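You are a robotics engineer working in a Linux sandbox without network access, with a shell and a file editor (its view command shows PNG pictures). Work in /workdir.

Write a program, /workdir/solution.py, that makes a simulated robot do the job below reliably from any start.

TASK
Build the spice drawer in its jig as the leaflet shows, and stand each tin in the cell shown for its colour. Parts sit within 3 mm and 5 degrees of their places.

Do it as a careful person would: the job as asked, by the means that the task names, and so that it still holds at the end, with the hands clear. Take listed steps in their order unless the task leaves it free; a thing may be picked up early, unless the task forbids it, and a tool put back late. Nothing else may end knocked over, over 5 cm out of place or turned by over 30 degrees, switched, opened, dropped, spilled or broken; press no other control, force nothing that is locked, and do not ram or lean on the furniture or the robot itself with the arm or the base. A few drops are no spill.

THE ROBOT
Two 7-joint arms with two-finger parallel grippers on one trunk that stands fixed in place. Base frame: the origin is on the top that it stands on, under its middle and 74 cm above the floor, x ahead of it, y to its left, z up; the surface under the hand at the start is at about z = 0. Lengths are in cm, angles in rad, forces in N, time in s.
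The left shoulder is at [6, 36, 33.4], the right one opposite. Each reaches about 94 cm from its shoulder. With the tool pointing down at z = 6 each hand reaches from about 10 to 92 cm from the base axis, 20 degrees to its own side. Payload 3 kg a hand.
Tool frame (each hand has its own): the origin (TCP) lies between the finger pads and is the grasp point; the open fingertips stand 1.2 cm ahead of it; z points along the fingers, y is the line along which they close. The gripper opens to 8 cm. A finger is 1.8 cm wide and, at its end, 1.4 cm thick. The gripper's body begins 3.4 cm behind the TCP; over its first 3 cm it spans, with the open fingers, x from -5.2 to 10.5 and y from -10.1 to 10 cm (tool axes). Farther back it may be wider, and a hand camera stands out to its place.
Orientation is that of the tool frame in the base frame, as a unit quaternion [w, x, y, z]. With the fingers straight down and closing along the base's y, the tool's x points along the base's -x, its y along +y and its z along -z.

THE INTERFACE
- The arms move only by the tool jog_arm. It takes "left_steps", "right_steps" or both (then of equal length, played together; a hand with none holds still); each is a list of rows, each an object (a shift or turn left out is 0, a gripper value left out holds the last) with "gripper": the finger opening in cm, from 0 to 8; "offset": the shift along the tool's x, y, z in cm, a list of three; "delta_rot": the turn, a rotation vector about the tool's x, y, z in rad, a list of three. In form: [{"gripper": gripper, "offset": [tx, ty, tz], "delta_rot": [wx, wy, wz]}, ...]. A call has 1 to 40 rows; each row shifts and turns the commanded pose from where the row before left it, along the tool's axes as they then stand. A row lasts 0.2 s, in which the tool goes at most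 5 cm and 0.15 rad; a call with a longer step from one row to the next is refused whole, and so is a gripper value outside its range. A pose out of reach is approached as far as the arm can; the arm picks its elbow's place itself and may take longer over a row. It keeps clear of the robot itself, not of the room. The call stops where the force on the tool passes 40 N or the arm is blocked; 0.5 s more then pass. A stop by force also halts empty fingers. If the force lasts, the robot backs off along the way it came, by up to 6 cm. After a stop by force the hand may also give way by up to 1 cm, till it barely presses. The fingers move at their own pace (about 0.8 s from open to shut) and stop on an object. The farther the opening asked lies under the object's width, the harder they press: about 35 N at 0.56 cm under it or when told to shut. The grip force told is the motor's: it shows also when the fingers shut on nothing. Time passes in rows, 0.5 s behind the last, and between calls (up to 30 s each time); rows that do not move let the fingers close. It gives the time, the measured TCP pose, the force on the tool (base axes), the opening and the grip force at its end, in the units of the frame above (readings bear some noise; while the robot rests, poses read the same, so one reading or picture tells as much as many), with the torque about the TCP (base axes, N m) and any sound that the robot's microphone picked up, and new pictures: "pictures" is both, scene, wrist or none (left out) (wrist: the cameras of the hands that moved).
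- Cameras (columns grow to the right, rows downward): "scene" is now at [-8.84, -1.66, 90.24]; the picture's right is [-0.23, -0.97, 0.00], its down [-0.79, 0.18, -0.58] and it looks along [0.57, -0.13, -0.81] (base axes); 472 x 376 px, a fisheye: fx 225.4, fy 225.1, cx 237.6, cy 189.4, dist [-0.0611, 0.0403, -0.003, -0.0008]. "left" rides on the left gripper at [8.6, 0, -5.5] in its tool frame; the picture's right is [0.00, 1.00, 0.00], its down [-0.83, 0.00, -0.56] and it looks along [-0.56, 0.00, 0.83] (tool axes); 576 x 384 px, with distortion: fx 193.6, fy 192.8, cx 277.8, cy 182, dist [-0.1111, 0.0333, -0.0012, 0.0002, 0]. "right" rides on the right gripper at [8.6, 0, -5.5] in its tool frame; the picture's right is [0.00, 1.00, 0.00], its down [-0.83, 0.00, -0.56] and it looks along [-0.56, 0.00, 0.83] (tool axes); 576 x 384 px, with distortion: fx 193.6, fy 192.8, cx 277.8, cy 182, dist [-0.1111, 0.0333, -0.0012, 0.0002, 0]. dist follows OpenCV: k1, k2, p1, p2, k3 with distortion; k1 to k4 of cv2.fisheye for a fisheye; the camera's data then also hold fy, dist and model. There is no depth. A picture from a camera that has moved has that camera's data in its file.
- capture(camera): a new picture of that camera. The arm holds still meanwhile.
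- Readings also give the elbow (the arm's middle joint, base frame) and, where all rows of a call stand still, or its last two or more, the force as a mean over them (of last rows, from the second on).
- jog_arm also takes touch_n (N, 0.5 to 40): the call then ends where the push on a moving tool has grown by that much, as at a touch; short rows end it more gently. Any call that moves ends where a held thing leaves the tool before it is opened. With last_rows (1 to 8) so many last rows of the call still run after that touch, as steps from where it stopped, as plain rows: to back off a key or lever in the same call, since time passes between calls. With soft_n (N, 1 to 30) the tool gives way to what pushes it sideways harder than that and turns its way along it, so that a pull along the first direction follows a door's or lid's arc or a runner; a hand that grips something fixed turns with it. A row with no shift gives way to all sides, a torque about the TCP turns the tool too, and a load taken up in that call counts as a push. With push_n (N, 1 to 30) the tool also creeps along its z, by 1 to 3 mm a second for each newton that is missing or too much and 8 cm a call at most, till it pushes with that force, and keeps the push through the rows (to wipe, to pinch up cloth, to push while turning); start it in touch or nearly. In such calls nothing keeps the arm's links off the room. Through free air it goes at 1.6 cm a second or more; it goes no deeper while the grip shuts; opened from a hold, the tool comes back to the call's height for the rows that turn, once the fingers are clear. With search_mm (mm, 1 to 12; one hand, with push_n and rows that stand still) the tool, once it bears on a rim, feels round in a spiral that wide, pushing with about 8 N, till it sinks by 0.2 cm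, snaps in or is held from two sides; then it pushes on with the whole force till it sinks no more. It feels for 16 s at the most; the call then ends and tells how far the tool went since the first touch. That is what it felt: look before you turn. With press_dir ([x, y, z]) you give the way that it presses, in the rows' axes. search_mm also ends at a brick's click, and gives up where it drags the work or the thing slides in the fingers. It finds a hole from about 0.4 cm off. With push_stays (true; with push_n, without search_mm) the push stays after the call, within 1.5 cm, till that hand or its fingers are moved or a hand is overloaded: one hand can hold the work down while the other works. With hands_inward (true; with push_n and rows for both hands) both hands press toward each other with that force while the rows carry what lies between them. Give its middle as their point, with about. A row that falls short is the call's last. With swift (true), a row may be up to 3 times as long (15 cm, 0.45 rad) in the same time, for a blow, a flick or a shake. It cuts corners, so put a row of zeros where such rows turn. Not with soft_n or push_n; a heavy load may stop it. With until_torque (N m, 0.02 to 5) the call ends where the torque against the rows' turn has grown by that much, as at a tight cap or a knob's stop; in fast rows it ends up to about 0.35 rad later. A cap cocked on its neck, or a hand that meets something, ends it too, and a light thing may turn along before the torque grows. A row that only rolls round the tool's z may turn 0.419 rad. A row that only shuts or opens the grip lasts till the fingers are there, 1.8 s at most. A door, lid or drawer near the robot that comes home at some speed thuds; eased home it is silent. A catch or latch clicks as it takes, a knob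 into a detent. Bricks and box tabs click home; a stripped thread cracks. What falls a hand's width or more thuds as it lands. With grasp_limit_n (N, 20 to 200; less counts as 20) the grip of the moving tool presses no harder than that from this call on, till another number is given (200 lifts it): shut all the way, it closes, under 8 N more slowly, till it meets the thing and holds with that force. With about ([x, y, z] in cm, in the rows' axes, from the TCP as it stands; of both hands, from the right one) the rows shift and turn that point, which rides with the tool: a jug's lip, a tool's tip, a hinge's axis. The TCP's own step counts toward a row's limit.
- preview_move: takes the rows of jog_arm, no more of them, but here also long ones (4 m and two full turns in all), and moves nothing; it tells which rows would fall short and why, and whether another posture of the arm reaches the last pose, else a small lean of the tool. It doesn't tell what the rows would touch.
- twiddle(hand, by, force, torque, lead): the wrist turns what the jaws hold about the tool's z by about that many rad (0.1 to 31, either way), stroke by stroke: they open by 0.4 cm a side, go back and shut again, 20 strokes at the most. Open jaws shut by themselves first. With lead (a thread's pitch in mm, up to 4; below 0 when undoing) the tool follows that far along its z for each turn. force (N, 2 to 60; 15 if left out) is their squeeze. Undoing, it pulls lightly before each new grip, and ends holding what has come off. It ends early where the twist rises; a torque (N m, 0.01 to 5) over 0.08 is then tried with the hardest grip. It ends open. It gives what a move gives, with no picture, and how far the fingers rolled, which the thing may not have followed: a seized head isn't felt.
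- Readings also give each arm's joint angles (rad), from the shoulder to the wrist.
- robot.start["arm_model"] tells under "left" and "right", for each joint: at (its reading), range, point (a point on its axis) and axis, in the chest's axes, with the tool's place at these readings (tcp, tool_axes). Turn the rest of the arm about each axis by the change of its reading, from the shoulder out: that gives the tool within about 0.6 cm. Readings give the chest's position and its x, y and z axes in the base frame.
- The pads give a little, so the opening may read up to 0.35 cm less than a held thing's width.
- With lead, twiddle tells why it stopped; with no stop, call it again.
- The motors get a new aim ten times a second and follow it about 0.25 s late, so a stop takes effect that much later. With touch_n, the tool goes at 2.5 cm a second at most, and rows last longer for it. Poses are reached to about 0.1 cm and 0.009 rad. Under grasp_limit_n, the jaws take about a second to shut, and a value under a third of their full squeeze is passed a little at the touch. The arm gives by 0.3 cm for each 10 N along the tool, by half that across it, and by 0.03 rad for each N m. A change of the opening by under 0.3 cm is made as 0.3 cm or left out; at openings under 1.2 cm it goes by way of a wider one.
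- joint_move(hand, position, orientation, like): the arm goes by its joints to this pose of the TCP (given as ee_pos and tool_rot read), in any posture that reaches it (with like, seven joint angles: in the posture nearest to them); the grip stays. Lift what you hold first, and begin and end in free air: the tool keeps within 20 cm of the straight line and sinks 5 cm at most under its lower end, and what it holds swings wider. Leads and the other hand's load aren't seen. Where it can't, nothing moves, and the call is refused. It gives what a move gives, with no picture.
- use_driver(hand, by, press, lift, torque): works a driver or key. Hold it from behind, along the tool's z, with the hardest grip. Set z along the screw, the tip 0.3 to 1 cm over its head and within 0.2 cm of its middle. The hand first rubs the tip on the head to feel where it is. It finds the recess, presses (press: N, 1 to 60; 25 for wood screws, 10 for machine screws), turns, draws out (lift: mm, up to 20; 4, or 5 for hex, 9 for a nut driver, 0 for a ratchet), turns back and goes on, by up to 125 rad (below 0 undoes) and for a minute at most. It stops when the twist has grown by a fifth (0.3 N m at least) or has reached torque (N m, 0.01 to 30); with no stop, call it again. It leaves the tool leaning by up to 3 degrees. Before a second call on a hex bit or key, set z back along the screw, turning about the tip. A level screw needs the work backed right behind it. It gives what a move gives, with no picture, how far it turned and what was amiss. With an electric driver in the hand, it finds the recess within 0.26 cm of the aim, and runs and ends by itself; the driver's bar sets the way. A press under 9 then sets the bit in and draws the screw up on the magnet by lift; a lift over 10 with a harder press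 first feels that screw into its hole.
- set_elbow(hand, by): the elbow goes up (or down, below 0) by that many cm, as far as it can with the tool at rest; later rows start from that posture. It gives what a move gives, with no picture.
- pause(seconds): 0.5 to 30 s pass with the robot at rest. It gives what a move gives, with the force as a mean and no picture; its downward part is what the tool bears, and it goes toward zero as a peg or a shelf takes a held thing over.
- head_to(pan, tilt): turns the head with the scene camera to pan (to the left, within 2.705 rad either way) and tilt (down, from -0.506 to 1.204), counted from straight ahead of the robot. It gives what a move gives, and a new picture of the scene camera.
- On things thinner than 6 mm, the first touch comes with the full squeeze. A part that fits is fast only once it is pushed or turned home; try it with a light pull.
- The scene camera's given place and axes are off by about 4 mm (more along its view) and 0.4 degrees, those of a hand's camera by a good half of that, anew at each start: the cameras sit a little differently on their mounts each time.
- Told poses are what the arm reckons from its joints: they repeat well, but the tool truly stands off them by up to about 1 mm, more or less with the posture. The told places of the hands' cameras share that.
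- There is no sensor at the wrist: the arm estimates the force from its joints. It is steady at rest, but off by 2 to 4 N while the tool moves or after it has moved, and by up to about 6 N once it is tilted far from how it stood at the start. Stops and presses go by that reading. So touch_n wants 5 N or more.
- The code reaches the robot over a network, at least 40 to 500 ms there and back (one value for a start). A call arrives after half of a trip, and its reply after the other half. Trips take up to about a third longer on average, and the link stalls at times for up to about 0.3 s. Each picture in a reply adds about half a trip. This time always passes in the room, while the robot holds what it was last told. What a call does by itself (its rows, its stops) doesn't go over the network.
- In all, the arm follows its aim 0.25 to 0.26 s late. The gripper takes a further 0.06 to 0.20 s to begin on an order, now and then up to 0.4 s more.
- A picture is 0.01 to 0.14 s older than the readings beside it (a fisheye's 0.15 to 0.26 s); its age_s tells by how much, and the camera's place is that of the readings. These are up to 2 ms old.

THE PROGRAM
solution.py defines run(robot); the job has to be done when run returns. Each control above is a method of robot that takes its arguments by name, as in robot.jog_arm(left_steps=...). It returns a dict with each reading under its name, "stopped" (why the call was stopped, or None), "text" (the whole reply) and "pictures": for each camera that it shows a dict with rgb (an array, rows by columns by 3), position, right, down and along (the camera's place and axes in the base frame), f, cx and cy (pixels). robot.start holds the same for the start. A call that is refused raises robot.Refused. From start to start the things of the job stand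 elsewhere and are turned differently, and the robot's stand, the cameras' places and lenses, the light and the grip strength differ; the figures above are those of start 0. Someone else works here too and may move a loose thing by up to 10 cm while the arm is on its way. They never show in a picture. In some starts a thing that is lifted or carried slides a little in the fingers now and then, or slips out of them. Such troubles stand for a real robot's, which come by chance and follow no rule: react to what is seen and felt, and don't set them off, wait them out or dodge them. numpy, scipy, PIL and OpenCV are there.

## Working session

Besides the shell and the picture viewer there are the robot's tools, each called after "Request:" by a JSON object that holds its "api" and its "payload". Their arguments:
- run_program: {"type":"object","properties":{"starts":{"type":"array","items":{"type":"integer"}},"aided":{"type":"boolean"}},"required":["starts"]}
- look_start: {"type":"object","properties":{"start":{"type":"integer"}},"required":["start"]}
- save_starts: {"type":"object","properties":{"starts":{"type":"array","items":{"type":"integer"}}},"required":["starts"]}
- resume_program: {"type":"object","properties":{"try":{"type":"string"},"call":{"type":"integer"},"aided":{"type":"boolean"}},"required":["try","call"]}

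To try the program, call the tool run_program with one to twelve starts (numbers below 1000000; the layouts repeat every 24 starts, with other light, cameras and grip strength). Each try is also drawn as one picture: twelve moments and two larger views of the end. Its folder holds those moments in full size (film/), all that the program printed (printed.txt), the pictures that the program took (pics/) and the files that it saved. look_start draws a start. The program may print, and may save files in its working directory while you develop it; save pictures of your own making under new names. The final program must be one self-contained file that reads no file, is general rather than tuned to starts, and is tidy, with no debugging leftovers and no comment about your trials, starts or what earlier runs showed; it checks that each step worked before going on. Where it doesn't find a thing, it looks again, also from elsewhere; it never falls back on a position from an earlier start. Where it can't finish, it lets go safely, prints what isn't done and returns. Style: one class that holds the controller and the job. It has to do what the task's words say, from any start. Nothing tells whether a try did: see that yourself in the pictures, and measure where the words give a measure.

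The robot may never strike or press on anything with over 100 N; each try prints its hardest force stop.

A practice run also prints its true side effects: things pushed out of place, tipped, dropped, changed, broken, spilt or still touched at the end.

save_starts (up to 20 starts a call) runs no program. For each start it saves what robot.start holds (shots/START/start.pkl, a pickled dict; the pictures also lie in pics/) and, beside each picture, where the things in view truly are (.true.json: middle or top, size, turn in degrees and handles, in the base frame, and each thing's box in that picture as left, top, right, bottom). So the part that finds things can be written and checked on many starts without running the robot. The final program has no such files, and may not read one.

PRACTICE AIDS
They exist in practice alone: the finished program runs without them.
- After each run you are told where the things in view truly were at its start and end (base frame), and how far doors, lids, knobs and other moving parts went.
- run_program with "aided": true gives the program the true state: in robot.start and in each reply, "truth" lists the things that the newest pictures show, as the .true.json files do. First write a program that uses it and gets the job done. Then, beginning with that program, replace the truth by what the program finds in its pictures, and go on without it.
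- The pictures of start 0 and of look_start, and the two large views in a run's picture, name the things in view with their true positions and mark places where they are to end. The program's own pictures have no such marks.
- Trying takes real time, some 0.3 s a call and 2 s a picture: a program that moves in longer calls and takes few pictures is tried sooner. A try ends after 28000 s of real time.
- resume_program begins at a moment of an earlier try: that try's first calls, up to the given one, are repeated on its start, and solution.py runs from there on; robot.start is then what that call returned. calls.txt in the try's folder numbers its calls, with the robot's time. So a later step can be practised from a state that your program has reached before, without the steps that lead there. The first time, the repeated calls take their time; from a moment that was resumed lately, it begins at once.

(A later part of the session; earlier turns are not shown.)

Request:
{"api": "run_program", "payload": {"starts": [129,130,131,132,133,134,135,136,137,138,139,140]}}

```text
start 129: the program ran to its end; ended at 936 s after 553 calls; force stops 0; side effects: none; picture: runs/061_start129/film.png
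truly, at the start (base frame, cm): drawer side middle [37.1, 23.5, 3.2], turned 0.0 degrees; drawer side middle [37.1, 27.2, 3.2], turned 0.0 degrees; drawer back middle [37.5, 30.9, 3.2], turned 0.0 degrees; long divider middle [37.5, 34.6, 2.4], turned 0.0 degrees; long divider middle [37.5, 38.3, 2.4], turned 0.0 degrees; short divider middle [29.0, 42.0, 2.4], turned 0.0 degrees; short divider middle [29.0, 45.7, 2.4], turned 0.0 degrees; short divider middle [45.9, 42.0, 2.4], turned 0.0 degrees; short divider middle [45.9, 45.7, 2.4], turned 0.0 degrees; paprika tin middle [21.8, -43.1, 3.5], turned 75.0 degrees; sage tin middle [38.8, -44.0, 3.5], turned 175.0 degrees; turmeric tin middle [11.9, -2.2, 3.5], turned -164.0 degrees; pepper tin middle [36.3, -22.7, 3.5], turned 73.0 degrees; mace tin middle [51.9, -41.9, 3.5], turned 167.0 degrees; juniper tin middle [56.6, -24.1, 3.5], turned 125.0 degrees; salt tin middle [16.4, -25.1, 3.5], turned 135.0 degrees
truly, at the end (base frame, cm): drawer side middle [39.5, 17.3, 3.4], turned 0.0 degrees; drawer side middle [39.5, -13.3, 3.4], turned 0.0 degrees; drawer back middle [47.5, 2.0, 3.4], turned -90.0 degrees; long divider middle [41.1, 2.0, 2.6], turned -90.0 degrees; long divider middle [35.1, 2.0, 2.6], turned -90.0 degrees; short divider middle [40.6, 5.0, 2.6], turned 0.0 degrees; short divider middle [40.5, 11.0, 2.6], turned 0.0 degrees; short divider middle [40.6, -7.0, 2.6], turned 0.0 degrees; short divider middle [40.6, -1.0, 2.6], turned 0.0 degrees; paprika tin middle [44.2, 13.9, 4.3], turned -144.0 degrees; sage tin middle [44.2, 8.1, 4.3], turned -115.0 degrees; turmeric tin middle [44.2, 2.1, 4.3], turned -114.0 degrees; pepper tin middle [44.2, -4.1, 4.3], turned 93.0 degrees; mace tin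 middle [44.2, -9.8, 4.3], turned -154.0 degrees; juniper tin middle [38.1, 14.0, 4.3], turned 175.0 degrees; salt tin middle [38.3, 8.0, 4.3], turned -35.0 degrees
END|9|10|cpu 108|

start 130: the program ran to its end; ended at 1166 s after 608 calls; force stops 0; side effects: none; picture: runs/061_start130/film.png
truly, at the start (base frame, cm): drawer side middle [37.1, 28.5, 3.2], turned 0.0 degrees; drawer side middle [37.1, 32.2, 3.2], turned 0.0 degrees; drawer back middle [37.5, 35.9, 3.2], turned 0.0 degrees; long divider middle [37.5, 39.6, 2.4], turned 0.0 degrees; long divider middle [37.5, 43.3, 2.4], turned 0.0 degrees; short divider middle [29.0, 47.0, 2.4], turned 0.0 degrees; short divider middle [29.0, 50.7, 2.4], turned 0.0 degrees; short divider middle [45.9, 47.0, 2.4], turned 0.0 degrees; short divider middle [45.9, 50.7, 2.4], turned 0.0 degrees; paprika tin middle [16.7, -5.0, 3.5], turned 65.0 degrees; sage tin middle [32.8, -18.0, 3.5], turned 70.0 degrees; turmeric tin middle [28.6, -28.0, 3.5], turned 130.0 degrees; pepper tin middle [54.1, -35.3, 3.5], turned 65.0 degrees; mace tin middle [40.3, -25.3, 3.5], turned -84.0 degrees; juniper tin middle [53.7, -25.1, 3.5], turned -30.0 degrees; salt tin middle [18.5, 9.1, 3.5], turned 61.0 degrees
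truly, at the end (base frame, cm): drawer side middle [39.6, 22.3, 3.4], turned 0.0 degrees; drawer side middle [39.7, -8.3, 3.4], turned 0.0 degrees; drawer back middle [47.7, 7.0, 3.4], turned -90.0 degrees; long divider middle [41.3, 7.1, 2.6], turned -90.0 degrees; long divider middle [35.3, 7.1, 2.6], turned -90.0 degrees; short divider middle [40.8, 10.1, 2.6], turned -1.0 degrees; short divider middle [40.8, 16.1, 2.6], turned 0.0 degrees; short divider middle [40.8, -1.9, 2.6], turned -1.0 degrees; short divider middle [40.8, 4.1, 2.6], turned -1.0 degrees; paprika tin middle [44.3, 19.0, 4.3], turned 86.0 degrees; sage tin middle [44.2, 13.0, 4.3], turned 100.0 degrees; turmeric tin middle [44.3, 7.0, 4.3], turned 53.0 degrees; pepper tin middle [44.3, 1.1, 4.3], turned 106.0 degrees; mace tin middle [44.3, -4.9, 4.3], turned -64.0 degrees; juniper tin middle [38.2, 19.1, 4.3], turned 19.0 degrees; salt tin middle [38.2, 13.2, 4.3], turned 51.0 degrees
END|9|10|cpu 125||#102 right side has slipped out of th|#205 rear long does not go into its s

start 131: the program ran to its end; ended at 920 s after 550 calls; force stops 0; side effects: none; picture: runs/061_start131/film.png
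truly, at the start (base frame, cm): drawer side middle [37.1, 38.5, 3.2], turned 0.0 degrees; drawer side middle [37.1, 42.2, 3.2], turned 0.0 degrees; drawer back middle [37.5, 45.9, 3.2], turned 0.0 degrees; long divider middle [37.5, 49.6, 2.4], turned 0.0 degrees; long divider middle [37.5, 53.3, 2.4], turned 0.0 degrees; short divider middle [29.0, 57.0, 2.4], turned 0.0 degrees; short divider middle [29.0, 60.7, 2.4], turned 0.0 degrees; short divider middle [45.9, 57.0, 2.4], turned 0.0 degrees; short divider middle [45.9, 60.7, 2.4], turned 0.0 degrees; paprika tin middle [12.4, 10.4, 3.5], turned 30.0 degrees; sage tin middle [48.4, -22.2, 3.5], turned -117.0 degrees; turmeric tin middle [13.0, -0.3, 3.5], turned -130.0 degrees; pepper tin middle [38.1, -9.9, 3.5], turned -149.0 degrees; mace tin middle [35.6, -17.9, 3.5], turned 109.0 degrees; juniper tin middle [42.3, -35.9, 3.5], turned -142.0 degrees; salt tin middle [26.4, -17.0, 3.5], turned -161.0 degrees
truly, at the end (base frame, cm): drawer side middle [39.7, 32.3, 3.4], turned 0.0 degrees; drawer side middle [39.6, 1.7, 3.4], turned 0.0 degrees; drawer back middle [47.6, 17.0, 3.4], turned -90.0 degrees; long divider middle [41.3, 17.0, 2.6], turned -90.0 degrees; long divider middle [35.3, 17.1, 2.6], turned -90.0 degrees; short divider middle [40.7, 20.1, 2.6], turned 0.0 degrees; short divider middle [40.7, 26.0, 2.6], turned 0.0 degrees; short divider middle [40.7, 8.1, 2.6], turned 0.0 degrees; short divider middle [40.7, 14.1, 2.6], turned 0.0 degrees; paprika tin middle [44.2, 29.0, 4.3], turned -61.0 degrees; sage tin middle [44.2, 23.0, 4.3], turned -76.0 degrees; turmeric tin middle [44.3, 16.9, 4.3], turned -70.0 degrees; pepper tin middle [44.2, 11.0, 4.3], turned -140.0 degrees; mace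 tin middle [44.2, 5.0, 4.3], turned 130.0 degrees; juniper tin middle [38.2, 29.0, 4.3], turned -81.0 degrees; salt tin middle [38.3, 23.2, 4.3], turned 139.0 degrees
END|9|10|cpu 101|

start 132: the program ran to its end; ended at 1019 s after 636 calls; force stops 0; side effects: none; picture: runs/061_start132/film.png
truly, at the start (base frame, cm): drawer side middle [37.1, 28.5, 3.2], turned 0.0 degrees; drawer side middle [37.1, 32.2, 3.2], turned 0.0 degrees; drawer back middle [37.5, 35.9, 3.2], turned 0.0 degrees; long divider middle [37.5, 39.6, 2.4], turned 0.0 degrees; long divider middle [37.5, 43.3, 2.4], turned 0.0 degrees; short divider middle [29.0, 47.0, 2.4], turned 0.0 degrees; short divider middle [29.0, 50.7, 2.4], turned 0.0 degrees; short divider middle [45.9, 47.0, 2.4], turned 0.0 degrees; short divider middle [45.9, 50.7, 2.4], turned 0.0 degrees; paprika tin middle [16.1, -22.3, 3.5], turned -163.0 degrees; sage tin middle [42.1, -40.0, 3.5], turned -134.0 degrees; turmeric tin middle [19.5, 18.4, 3.5], turned 59.0 degrees; pepper tin middle [16.6, -12.7, 3.5], turned 171.0 degrees; mace tin middle [32.7, -34.7, 3.5], turned -100.0 degrees; juniper tin middle [41.5, -19.5, 3.5], turned 114.0 degrees; salt tin middle [50.7, -25.0, 3.5], turned -130.0 degrees
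truly, at the end (base frame, cm): drawer side middle [39.5, 22.3, 3.4], turned 0.0 degrees; drawer side middle [39.5, -8.3, 3.4], turned 0.0 degrees; drawer back middle [47.5, 6.9, 3.4], turned -90.0 degrees; long divider middle [41.1, 6.9, 2.6], turned -90.0 degrees; long divider middle [35.1, 6.9, 2.6], turned -90.0 degrees; short divider middle [40.6, 9.9, 2.6], turned 0.0 degrees; short divider middle [40.6, 15.9, 2.6], turned 0.0 degrees; short divider middle [40.6, -2.1, 2.6], turned 0.0 degrees; short divider middle [40.6, 3.9, 2.6], turned 0.0 degrees; paprika tin middle [44.1, 18.9, 4.3], turned -103.0 degrees; sage tin middle [42.0, -39.4, 3.5], turned -127.0 degrees; turmeric tin middle [19.5, 18.4, 3.5], turned 59.0 degrees; pepper tin middle [16.6, -12.7, 3.5], turned 171.0 degrees; mace tin middle [58.0, -39.2, 3.5], turned -79.0 degrees; juniper tin middle [41.5, -19.5, 3.5], turned 114.0 degrees; salt tin middle [50.7, -25.0, 3.5], turned -130.0 degrees
END|9|1|cpu 129||#369 tin 2 has slipped out of the fin

start 133: the program ran to its end; ended at 1141 s after 674 calls; force stops 2, the hardest at 40 N; side effects: none; picture: runs/061_start133/film.png
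truly, at the start (base frame, cm): drawer side middle [37.1, 18.5, 3.2], turned 0.0 degrees; drawer side middle [37.1, 22.2, 3.2], turned 0.0 degrees; drawer back middle [37.5, 25.9, 3.2], turned 0.0 degrees; long divider middle [37.5, 29.6, 2.4], turned 0.0 degrees; long divider middle [37.5, 33.3, 2.4], turned 0.0 degrees; short divider middle [29.0, 37.0, 2.4], turned 0.0 degrees; short divider middle [29.0, 40.7, 2.4], turned 0.0 degrees; short divider middle [45.9, 37.0, 2.4], turned 0.0 degrees; short divider middle [45.9, 40.7, 2.4], turned 0.0 degrees; paprika tin middle [20.0, -35.8, 3.5], turned -86.0 degrees; sage tin middle [35.4, -37.7, 3.5], turned 59.0 degrees; turmeric tin middle [14.6, 4.8, 3.5], turned 145.0 degrees; pepper tin middle [62.3, -43.7, 3.5], turned -58.0 degrees; mace tin middle [33.2, -26.6, 3.5], turned -36.0 degrees; juniper tin middle [45.2, -26.7, 3.5], turned -141.0 degrees; salt tin middle [21.4, -26.7, 3.5], turned -1.0 degrees
truly, at the end (base frame, cm): drawer side middle [39.6, 12.3, 3.4], turned 0.0 degrees; drawer side middle [39.6, -18.3, 3.4], turned 0.0 degrees; drawer back middle [47.6, -3.1, 3.4], turned -90.0 degrees; long divider middle [41.3, -3.0, 2.6], turned -90.0 degrees; long divider middle [35.3, -3.0, 2.6], turned -90.0 degrees; short divider middle [40.7, 0.0, 2.6], turned -1.0 degrees; short divider middle [40.7, 6.0, 2.6], turned 0.0 degrees; short divider middle [40.7, -12.0, 2.6], turned -1.0 degrees; short divider middle [40.7, -6.0, 2.6], turned -1.0 degrees; paprika tin middle [44.3, 9.2, 4.3], turned 28.0 degrees; sage tin middle [44.3, 3.1, 4.3], turned 99.0 degrees; turmeric tin middle [44.3, -2.9, 4.3], turned 145.0 degrees; pepper tin middle [44.3, -9.0, 4.3], turned -18.0 degrees; mace tin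 middle [44.3, -15.1, 4.3], turned -17.0 degrees; juniper tin middle [38.3, 9.0, 4.3], turned -101.0 degrees; salt tin middle [38.3, 3.0, 4.3], turned 38.0 degrees
END|9|10|cpu 136||#148 rear long has slipped out of the|#201 rear long does not go into its s|#400 short 4 does not go into its slo

start 134: the program ran to its end; ended at 1239 s after 605 calls; force stops 0; side effects: drawer base was pushed out of place; picture: runs/061_start134/film.png
truly, at the start (base frame, cm): drawer side middle [37.1, 18.5, 3.2], turned 0.0 degrees; drawer side middle [37.1, 22.2, 3.2], turned 0.0 degrees; drawer back middle [37.5, 25.9, 3.2], turned 0.0 degrees; long divider middle [37.5, 29.6, 2.4], turned 0.0 degrees; long divider middle [37.5, 33.3, 2.4], turned 0.0 degrees; short divider middle [29.0, 37.0, 2.4], turned 0.0 degrees; short divider middle [29.0, 40.7, 2.4], turned 0.0 degrees; short divider middle [45.9, 37.0, 2.4], turned 0.0 degrees; short divider middle [45.9, 40.7, 2.4], turned 0.0 degrees; paprika tin middle [44.3, -50.6, 3.5], turned 136.0 degrees; sage tin middle [57.0, -29.0, 3.5], turned -116.0 degrees; turmeric tin middle [20.6, -41.0, 3.5], turned -89.0 degrees; pepper tin middle [35.2, -49.4, 3.5], turned -137.0 degrees; mace tin middle [35.4, -26.6, 3.5], turned -92.0 degrees; juniper tin middle [43.2, -29.1, 3.5], turned -40.0 degrees; salt tin middle [39.0, -38.7, 3.5], turned -51.0 degrees
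truly, at the end (base frame, cm): drawer side middle [18.9, 24.6, 3.1], turned 51.0 degrees; drawer side middle [44.9, -25.2, 1.0], turned -19.0 degrees; drawer back middle [36.9, 26.0, 5.5], turned 4.0 degrees; long divider middle [37.6, 29.8, 2.4], turned 0.0 degrees; long divider middle [37.5, 33.3, 2.4], turned 0.0 degrees; short divider middle [29.0, 37.0, 2.4], turned 0.0 degrees; short divider middle [29.0, 40.7, 2.4], turned 0.0 degrees; short divider middle [45.9, 37.0, 2.4], turned 0.0 degrees; short divider middle [45.9, 40.7, 2.4], turned 0.0 degrees; paprika tin middle [44.3, -50.6, 3.5], turned 136.0 degrees; sage tin middle [57.3, -29.1, 3.5], turned -117.0 degrees; turmeric tin middle [20.6, -41.0, 3.5], turned -89.0 degrees; pepper tin middle [35.2, -49.4, 3.5], turned -137.0 degrees; mace tin middle [35.3, -27.0, 3.5], turned -96.0 degrees; juniper tin middle [42.9, -30.6, 3.5], turned -37.0 degrees; salt tin middle [39.0, -38.7, 3.5], turned -51.0 degrees
END|2|0|cpu 571||#139 back does not go into its slots|#159 back does not go into its lane|#179 back does not go into its lane|#199 back does not go into its lane|#324 back has been moved aside|#383 left hand does not get to its go|#392 back has been moved aside|#442 left hand does not get to its go|#452 back has been moved aside|#501 back has been moved aside|#548 back has been moved aside|#592 left hand does not get to its go

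start 135: the program ran to its end; ended at 983 s after 562 calls; force stops 1, the hardest at 40 N; side effects: none; picture: runs/061_start135/film.png
truly, at the start (base frame, cm): drawer side middle [37.1, 18.5, 3.2], turned 0.0 degrees; drawer side middle [37.1, 22.2, 3.2], turned 0.0 degrees; drawer back middle [37.5, 25.9, 3.2], turned 0.0 degrees; long divider middle [37.5, 29.6, 2.4], turned 0.0 degrees; long divider middle [37.5, 33.3, 2.4], turned 0.0 degrees; short divider middle [29.0, 37.0, 2.4], turned 0.0 degrees; short divider middle [29.0, 40.7, 2.4], turned 0.0 degrees; short divider middle [45.9, 37.0, 2.4], turned 0.0 degrees; short divider middle [45.9, 40.7, 2.4], turned 0.0 degrees; paprika tin middle [70.4, -31.9, 3.5], turned -84.0 degrees; sage tin middle [20.2, -41.3, 3.5], turned -125.0 degrees; turmeric tin middle [21.4, -26.7, 3.5], turned -114.0 degrees; pepper tin middle [31.6, -40.3, 3.5], turned -141.0 degrees; mace tin middle [29.6, -53.1, 3.5], turned 39.0 degrees; juniper tin middle [33.1, -31.5, 3.5], turned -68.0 degrees; salt tin middle [19.1, -2.2, 3.5], turned -162.0 degrees
truly, at the end (base frame, cm): drawer side middle [39.7, 12.3, 3.4], turned 0.0 degrees; drawer side middle [39.7, -18.3, 3.4], turned 0.0 degrees; drawer back middle [47.7, -3.1, 3.4], turned -90.0 degrees; long divider middle [41.3, -3.1, 2.6], turned -90.0 degrees; long divider middle [35.3, -3.1, 2.6], turned -90.0 degrees; short divider middle [40.8, -0.1, 2.6], turned 0.0 degrees; short divider middle [40.7, 5.9, 2.6], turned 0.0 degrees; short divider middle [40.8, -12.0, 2.6], turned 0.0 degrees; short divider middle [40.8, -6.0, 2.6], turned 0.0 degrees; paprika tin middle [44.3, 9.1, 4.3], turned 57.0 degrees; sage tin middle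 [44.3, 3.0, 4.3], turned 35.0 degrees; turmeric tin middle [44.4, -3.1, 4.3], turned 36.0 degrees; pepper tin middle [44.4, -9.0, 4.3], turned -82.0 degrees; mace tin middle [44.4, -15.0, 4.3], turned 109.0 degrees; juniper tin middle [38.2, 9.0, 4.3], turned 2.0 degrees; salt tin middle [38.3, 3.0, 4.3], turned 179.0 degrees
END|9|10|cpu 102||#178 front long does not go into its

start 136: the program ran to its end; ended at 1019 s after 523 calls; force stops 0; side effects: none; picture: runs/061_start136/film.png
truly, at the start (base frame, cm): drawer side middle [37.1, 18.5, 3.2], turned 0.0 degrees; drawer side middle [37.1, 22.2, 3.2], turned 0.0 degrees; drawer back middle [37.5, 25.9, 3.2], turned 0.0 degrees; long divider middle [37.5, 29.6, 2.4], turned 0.0 degrees; long divider middle [37.5, 33.3, 2.4], turned 0.0 degrees; short divider middle [29.0, 37.0, 2.4], turned 0.0 degrees; short divider middle [29.0, 40.7, 2.4], turned 0.0 degrees; short divider middle [45.9, 37.0, 2.4], turned 0.0 degrees; short divider middle [45.9, 40.7, 2.4], turned 0.0 degrees; paprika tin middle [37.6, -48.7, 3.5], turned -133.0 degrees; sage tin middle [22.7, -41.1, 3.5], turned 32.0 degrees; turmeric tin middle [17.0, -18.1, 3.5], turned -160.0 degrees; pepper tin middle [25.7, -26.8, 3.5], turned 94.0 degrees; mace tin middle [36.7, -31.8, 3.5], turned -95.0 degrees; juniper tin middle [44.7, -38.7, 3.5], turned 124.0 degrees; salt tin middle [20.3, -1.8, 3.5], turned -4.0 degrees
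truly, at the end (base frame, cm): drawer side middle [39.5, 12.3, 3.4], turned 0.0 degrees; drawer side middle [39.5, -18.3, 3.4], turned 0.0 degrees; drawer back middle [47.5, -3.1, 3.4], turned -90.0 degrees; long divider middle [41.2, -3.0, 2.6], turned -90.0 degrees; long divider middle [35.2, -3.0, 2.6], turned -90.0 degrees; short divider middle [40.6, 0.0, 2.6], turned -1.0 degrees; short divider middle [40.6, 6.0, 2.6], turned -1.0 degrees; short divider middle [40.6, -12.0, 2.6], turned -1.0 degrees; short divider middle [40.6, -6.0, 2.6], turned -1.0 degrees; paprika tin middle [44.2, 9.0, 4.3], turned -63.0 degrees; sage tin middle [44.3, 2.9, 4.3], turned -159.0 degrees; turmeric tin middle [44.2, -3.0, 4.3], turned -140.0 degrees; pepper tin middle [44.3, -9.0, 4.3], turned 124.0 degrees; mace tin middle [44.2, -15.0, 4.3], turned -75.0 degrees; juniper tin middle [38.2, 9.1, 4.3], turned -176.0 degrees; salt tin middle [38.2, 3.1, 4.3], turned -53.0 degrees
END|9|10|cpu 99|

start 137: the program ran to its end; ended at 1045 s after 665 calls; force stops 2, the hardest at 40 N; side effects: none; picture: runs/061_start137/film.png
truly, at the start (base frame, cm): drawer side middle [32.1, 18.5, 3.2], turned 0.0 degrees; drawer side middle [32.1, 22.2, 3.2], turned 0.0 degrees; drawer back middle [32.5, 25.9, 3.2], turned 0.0 degrees; long divider middle [32.5, 29.6, 2.4], turned 0.0 degrees; long divider middle [32.5, 33.3, 2.4], turned 0.0 degrees; short divider middle [24.0, 37.0, 2.4], turned 0.0 degrees; short divider middle [24.0, 40.7, 2.4], turned 0.0 degrees; short divider middle [40.9, 37.0, 2.4], turned 0.0 degrees; short divider middle [40.9, 40.7, 2.4], turned 0.0 degrees; paprika tin middle [0.3, -11.2, 3.5], turned -141.0 degrees;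 sage tin middle [22.8, -46.7, 3.5], turned 21.0 degrees; turmeric tin middle [11.3, -20.9, 3.5], turned -67.0 degrees; pepper tin middle [22.7, -28.5, 3.5], turned 65.0 degrees; mace tin middle [36.5, -28.6, 3.5], turned 117.0 degrees; juniper tin middle [52.1, -39.7, 3.5], turned -80.0 degrees; salt tin middle [40.3, -40.9, 3.5], turned 142.0 degrees
truly, at the end (base frame, cm): drawer side middle [34.5, 12.3, 3.4], turned 0.0 degrees; drawer side middle [34.5, -18.3, 3.4], turned 0.0 degrees; drawer back middle [42.5, -3.1, 3.4], turned -90.0 degrees; long divider middle [36.2, -3.1, 2.6], turned -90.0 degrees; long divider middle [30.2, -3.1, 2.6], turned -90.0 degrees; short divider middle [35.6, -0.1, 2.6], turned 0.0 degrees; short divider middle [35.6, 5.9, 2.6], turned 0.0 degrees; short divider middle [35.6, -12.1, 2.6], turned 0.0 degrees; short divider middle [35.6, -6.1, 2.6], turned 0.0 degrees; paprika tin middle [39.2, 9.0, 4.3], turned 30.0 degrees; sage tin middle [39.2, 2.8, 4.3], turned 131.0 degrees; turmeric tin middle [39.2, -3.1, 4.3], turned 23.0 degrees; pepper tin middle [39.2, -9.1, 4.3], turned -105.0 degrees; mace tin middle [39.3, -15.0, 4.3], turned 138.0 degrees; juniper tin middle [33.2, 8.9, 4.3], turned -11.0 degrees; salt tin middle [33.2, 2.9, 4.3], turned -158.0 degrees
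END|9|10|cpu 116||#361 short 4 does not go into its slo|#437 right hand does not get to its g|#441 right hand does not get to its g|#445 right hand does not get to its g

start 138: the program ran to its end; ended at 1162 s after 654 calls; force stops 0; side effects: none; picture: runs/061_start138/film.png
truly, at the start (base frame, cm): drawer side middle [37.1, 28.5, 3.2], turned 0.0 degrees; drawer side middle [37.1, 32.2, 3.2], turned 0.0 degrees; drawer back middle [37.5, 35.9, 3.2], turned 0.0 degrees; long divider middle [37.5, 39.6, 2.4], turned 0.0 degrees; long divider middle [37.5, 43.3, 2.4], turned 0.0 degrees; short divider middle [29.0, 47.0, 2.4], turned 0.0 degrees; short divider middle [29.0, 50.7, 2.4], turned 0.0 degrees; short divider middle [45.9, 47.0, 2.4], turned 0.0 degrees; short divider middle [45.9, 50.7, 2.4], turned 0.0 degrees; paprika tin middle [49.1, -28.1, 3.5], turned -127.0 degrees; sage tin middle [52.3, -40.3, 3.5], turned 95.0 degrees; turmeric tin middle [32.8, -39.8, 3.5], turned 105.0 degrees; pepper tin middle [26.3, -15.6, 3.5], turned -135.0 degrees; mace tin middle [14.2, -1.1, 3.5], turned 166.0 degrees; juniper tin middle [40.2, -39.2, 3.5], turned 115.0 degrees; salt tin middle [42.4, -15.5, 3.5], turned 52.0 degrees
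truly, at the end (base frame, cm): drawer side middle [39.6, 22.3, 3.4], turned 0.0 degrees; drawer side middle [39.5, -8.3, 3.4], turned 0.0 degrees; drawer back middle [47.5, 7.0, 3.4], turned -90.0 degrees; long divider middle [41.2, 7.0, 2.6], turned -90.0 degrees; long divider middle [35.2, 7.1, 2.6], turned -90.0 degrees; short divider middle [40.6, 10.0, 2.6], turned -1.0 degrees; short divider middle [40.6, 16.0, 2.6], turned -1.0 degrees; short divider middle [40.6, -2.0, 2.6], turned -1.0 degrees; short divider middle [40.6, 4.0, 2.6], turned -1.0 degrees; paprika tin middle [44.2, 19.0, 4.3], turned -87.0 degrees; sage tin middle [44.3, 13.0, 4.3], turned 155.0 degrees; turmeric tin middle [44.3, 6.9, 4.3], turned -175.0 degrees; pepper tin middle [44.2, 1.1, 4.3], turned -105.0 degrees; mace tin middle [44.2, -5.0, 4.3], turned 137.0 degrees; juniper tin middle [38.3, 18.9, 4.3], turned -175.0 degrees; salt tin middle [38.2, 13.0, 4.3], turned 81.0 degrees
END|9|10|cpu 151||#425 tin 5 has slipped out of the fin|#453 tin 5 lies on the table and may |#472 tin 5 is not where it was

start 139: the program ran to its end; ended at 988 s after 607 calls; force stops 0; side effects: none; picture: runs/061_start139/film.png
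truly, at the start (base frame, cm): drawer side middle [37.1, 18.5, 3.2], turned 0.0 degrees; drawer side middle [37.1, 22.2, 3.2], turned 0.0 degrees; drawer back middle [37.5, 25.9, 3.2], turned 0.0 degrees; long divider middle [37.5, 29.6, 2.4], turned 0.0 degrees; long divider middle [37.5, 33.3, 2.4], turned 0.0 degrees; short divider middle [29.0, 37.0, 2.4], turned 0.0 degrees; short divider middle [29.0, 40.7, 2.4], turned 0.0 degrees; short divider middle [45.9, 37.0, 2.4], turned 0.0 degrees; short divider middle [45.9, 40.7, 2.4], turned 0.0 degrees; paprika tin middle [34.0, -43.1, 3.5], turned -149.0 degrees; sage tin middle [43.6, -49.2, 3.5], turned 54.0 degrees; turmeric tin middle [10.0, -10.1, 3.5], turned 9.0 degrees; pepper tin middle [40.7, -31.9, 3.5], turned 23.0 degrees; juniper tin middle [52.4, -42.9, 3.5], turned 35.0 degrees; salt tin middle [30.5, -25.2, 3.5], turned 4.0 degrees; cloves tin middle [19.7, -21.7, 3.5], turned 159.0 degrees
truly, at the end (base frame, cm): drawer side middle [39.7, 12.3, 3.4], turned 0.0 degrees; drawer side middle [39.6, -18.3, 3.4], turned 0.0 degrees; drawer back middle [47.6, -3.1, 3.4], turned -90.0 degrees; long divider middle [41.3, -3.0, 2.6], turned -90.0 degrees; long divider middle [35.3, -3.0, 2.6], turned -90.0 degrees; short divider middle [40.8, 0.0, 2.6], turned -1.0 degrees; short divider middle [40.8, 6.0, 2.6], turned -1.0 degrees; short divider middle [40.7, -12.0, 2.6], turned -1.0 degrees; short divider middle [40.7, -6.0, 2.6], turned -1.0 degrees; paprika tin middle [44.3, 9.1, 4.3], turned -79.0 degrees; sage tin middle [44.3, 2.9, 4.3], turned 114.0 degrees; turmeric tin middle [44.3, -3.0, 4.3], turned 69.0 degrees; pepper tin middle [44.3, -9.0, 4.3], turned -70.0 degrees; mace tin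 middle [44.2, -15.1, 4.3], turned -39.0 degrees; juniper tin middle [38.2, 9.0, 4.3], turned 96.0 degrees; salt tin middle [38.2, 3.0, 4.3], turned 24.0 degrees
END|9|10|cpu 149||#397 tin 4 has slipped out of the fin|#546 tin 9 is not where it was

start 140: the program ran to its end; ended at 891 s after 545 calls; force stops 0; side effects: none; picture: runs/061_start140/film.png
truly, at the start (base frame, cm): drawer side middle [37.1, 28.5, 3.2], turned 0.0 degrees; drawer side middle [37.1, 32.2, 3.2], turned 0.0 degrees; drawer back middle [37.5, 35.9, 3.2], turned 0.0 degrees; long divider middle [37.5, 39.6, 2.4], turned 0.0 degrees; long divider middle [37.5, 43.3, 2.4], turned 0.0 degrees; short divider middle [29.0, 47.0, 2.4], turned 0.0 degrees; short divider middle [29.0, 50.7, 2.4], turned 0.0 degrees; short divider middle [45.9, 47.0, 2.4], turned 0.0 degrees; short divider middle [45.9, 50.7, 2.4], turned 0.0 degrees; paprika tin middle [9.6, -17.4, 3.5], turned 109.0 degrees; sage tin middle [37.0, -27.9, 3.5], turned -96.0 degrees; turmeric tin middle [27.3, -18.9, 3.5], turned -109.0 degrees; pepper tin middle [35.0, -16.2, 3.5], turned 92.0 degrees; mace tin middle [50.9, -25.0, 3.5], turned 64.0 degrees; juniper tin middle [42.7, -17.3, 3.5], turned 132.0 degrees; salt tin middle [17.6, -23.9, 3.5], turned -104.0 degrees
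truly, at the end (base frame, cm): drawer side middle [39.6, 22.4, 3.4], turned 0.0 degrees; drawer side middle [39.5, -8.3, 3.4], turned 0.0 degrees; drawer back middle [47.5, 7.0, 3.4], turned -90.0 degrees; long divider middle [41.2, 7.0, 2.6], turned -90.0 degrees; long divider middle [35.2, 7.0, 2.6], turned -90.0 degrees; short divider middle [40.6, 10.0, 2.6], turned 0.0 degrees; short divider middle [40.6, 16.0, 2.6], turned 0.0 degrees; short divider middle [40.6, -2.0, 2.6], turned 0.0 degrees; short divider middle [40.6, 4.0, 2.6], turned 0.0 degrees; paprika tin middle [44.3, 18.9, 4.3], turned 149.0 degrees; sage tin middle [44.2, 13.0, 4.3], turned -66.0 degrees; turmeric tin middle [44.2, 7.1, 4.3], turned -179.0 degrees; pepper tin middle [44.2, 1.0, 4.3], turned 112.0 degrees; mace tin middle [44.2, -4.9, 4.3], turned 94.0 degrees; juniper tin middle [38.2, 19.1, 4.3], turned 161.0 degrees; salt tin middle [38.2, 13.2, 4.3], turned 177.0 degrees
END|9|10|cpu 105|
```

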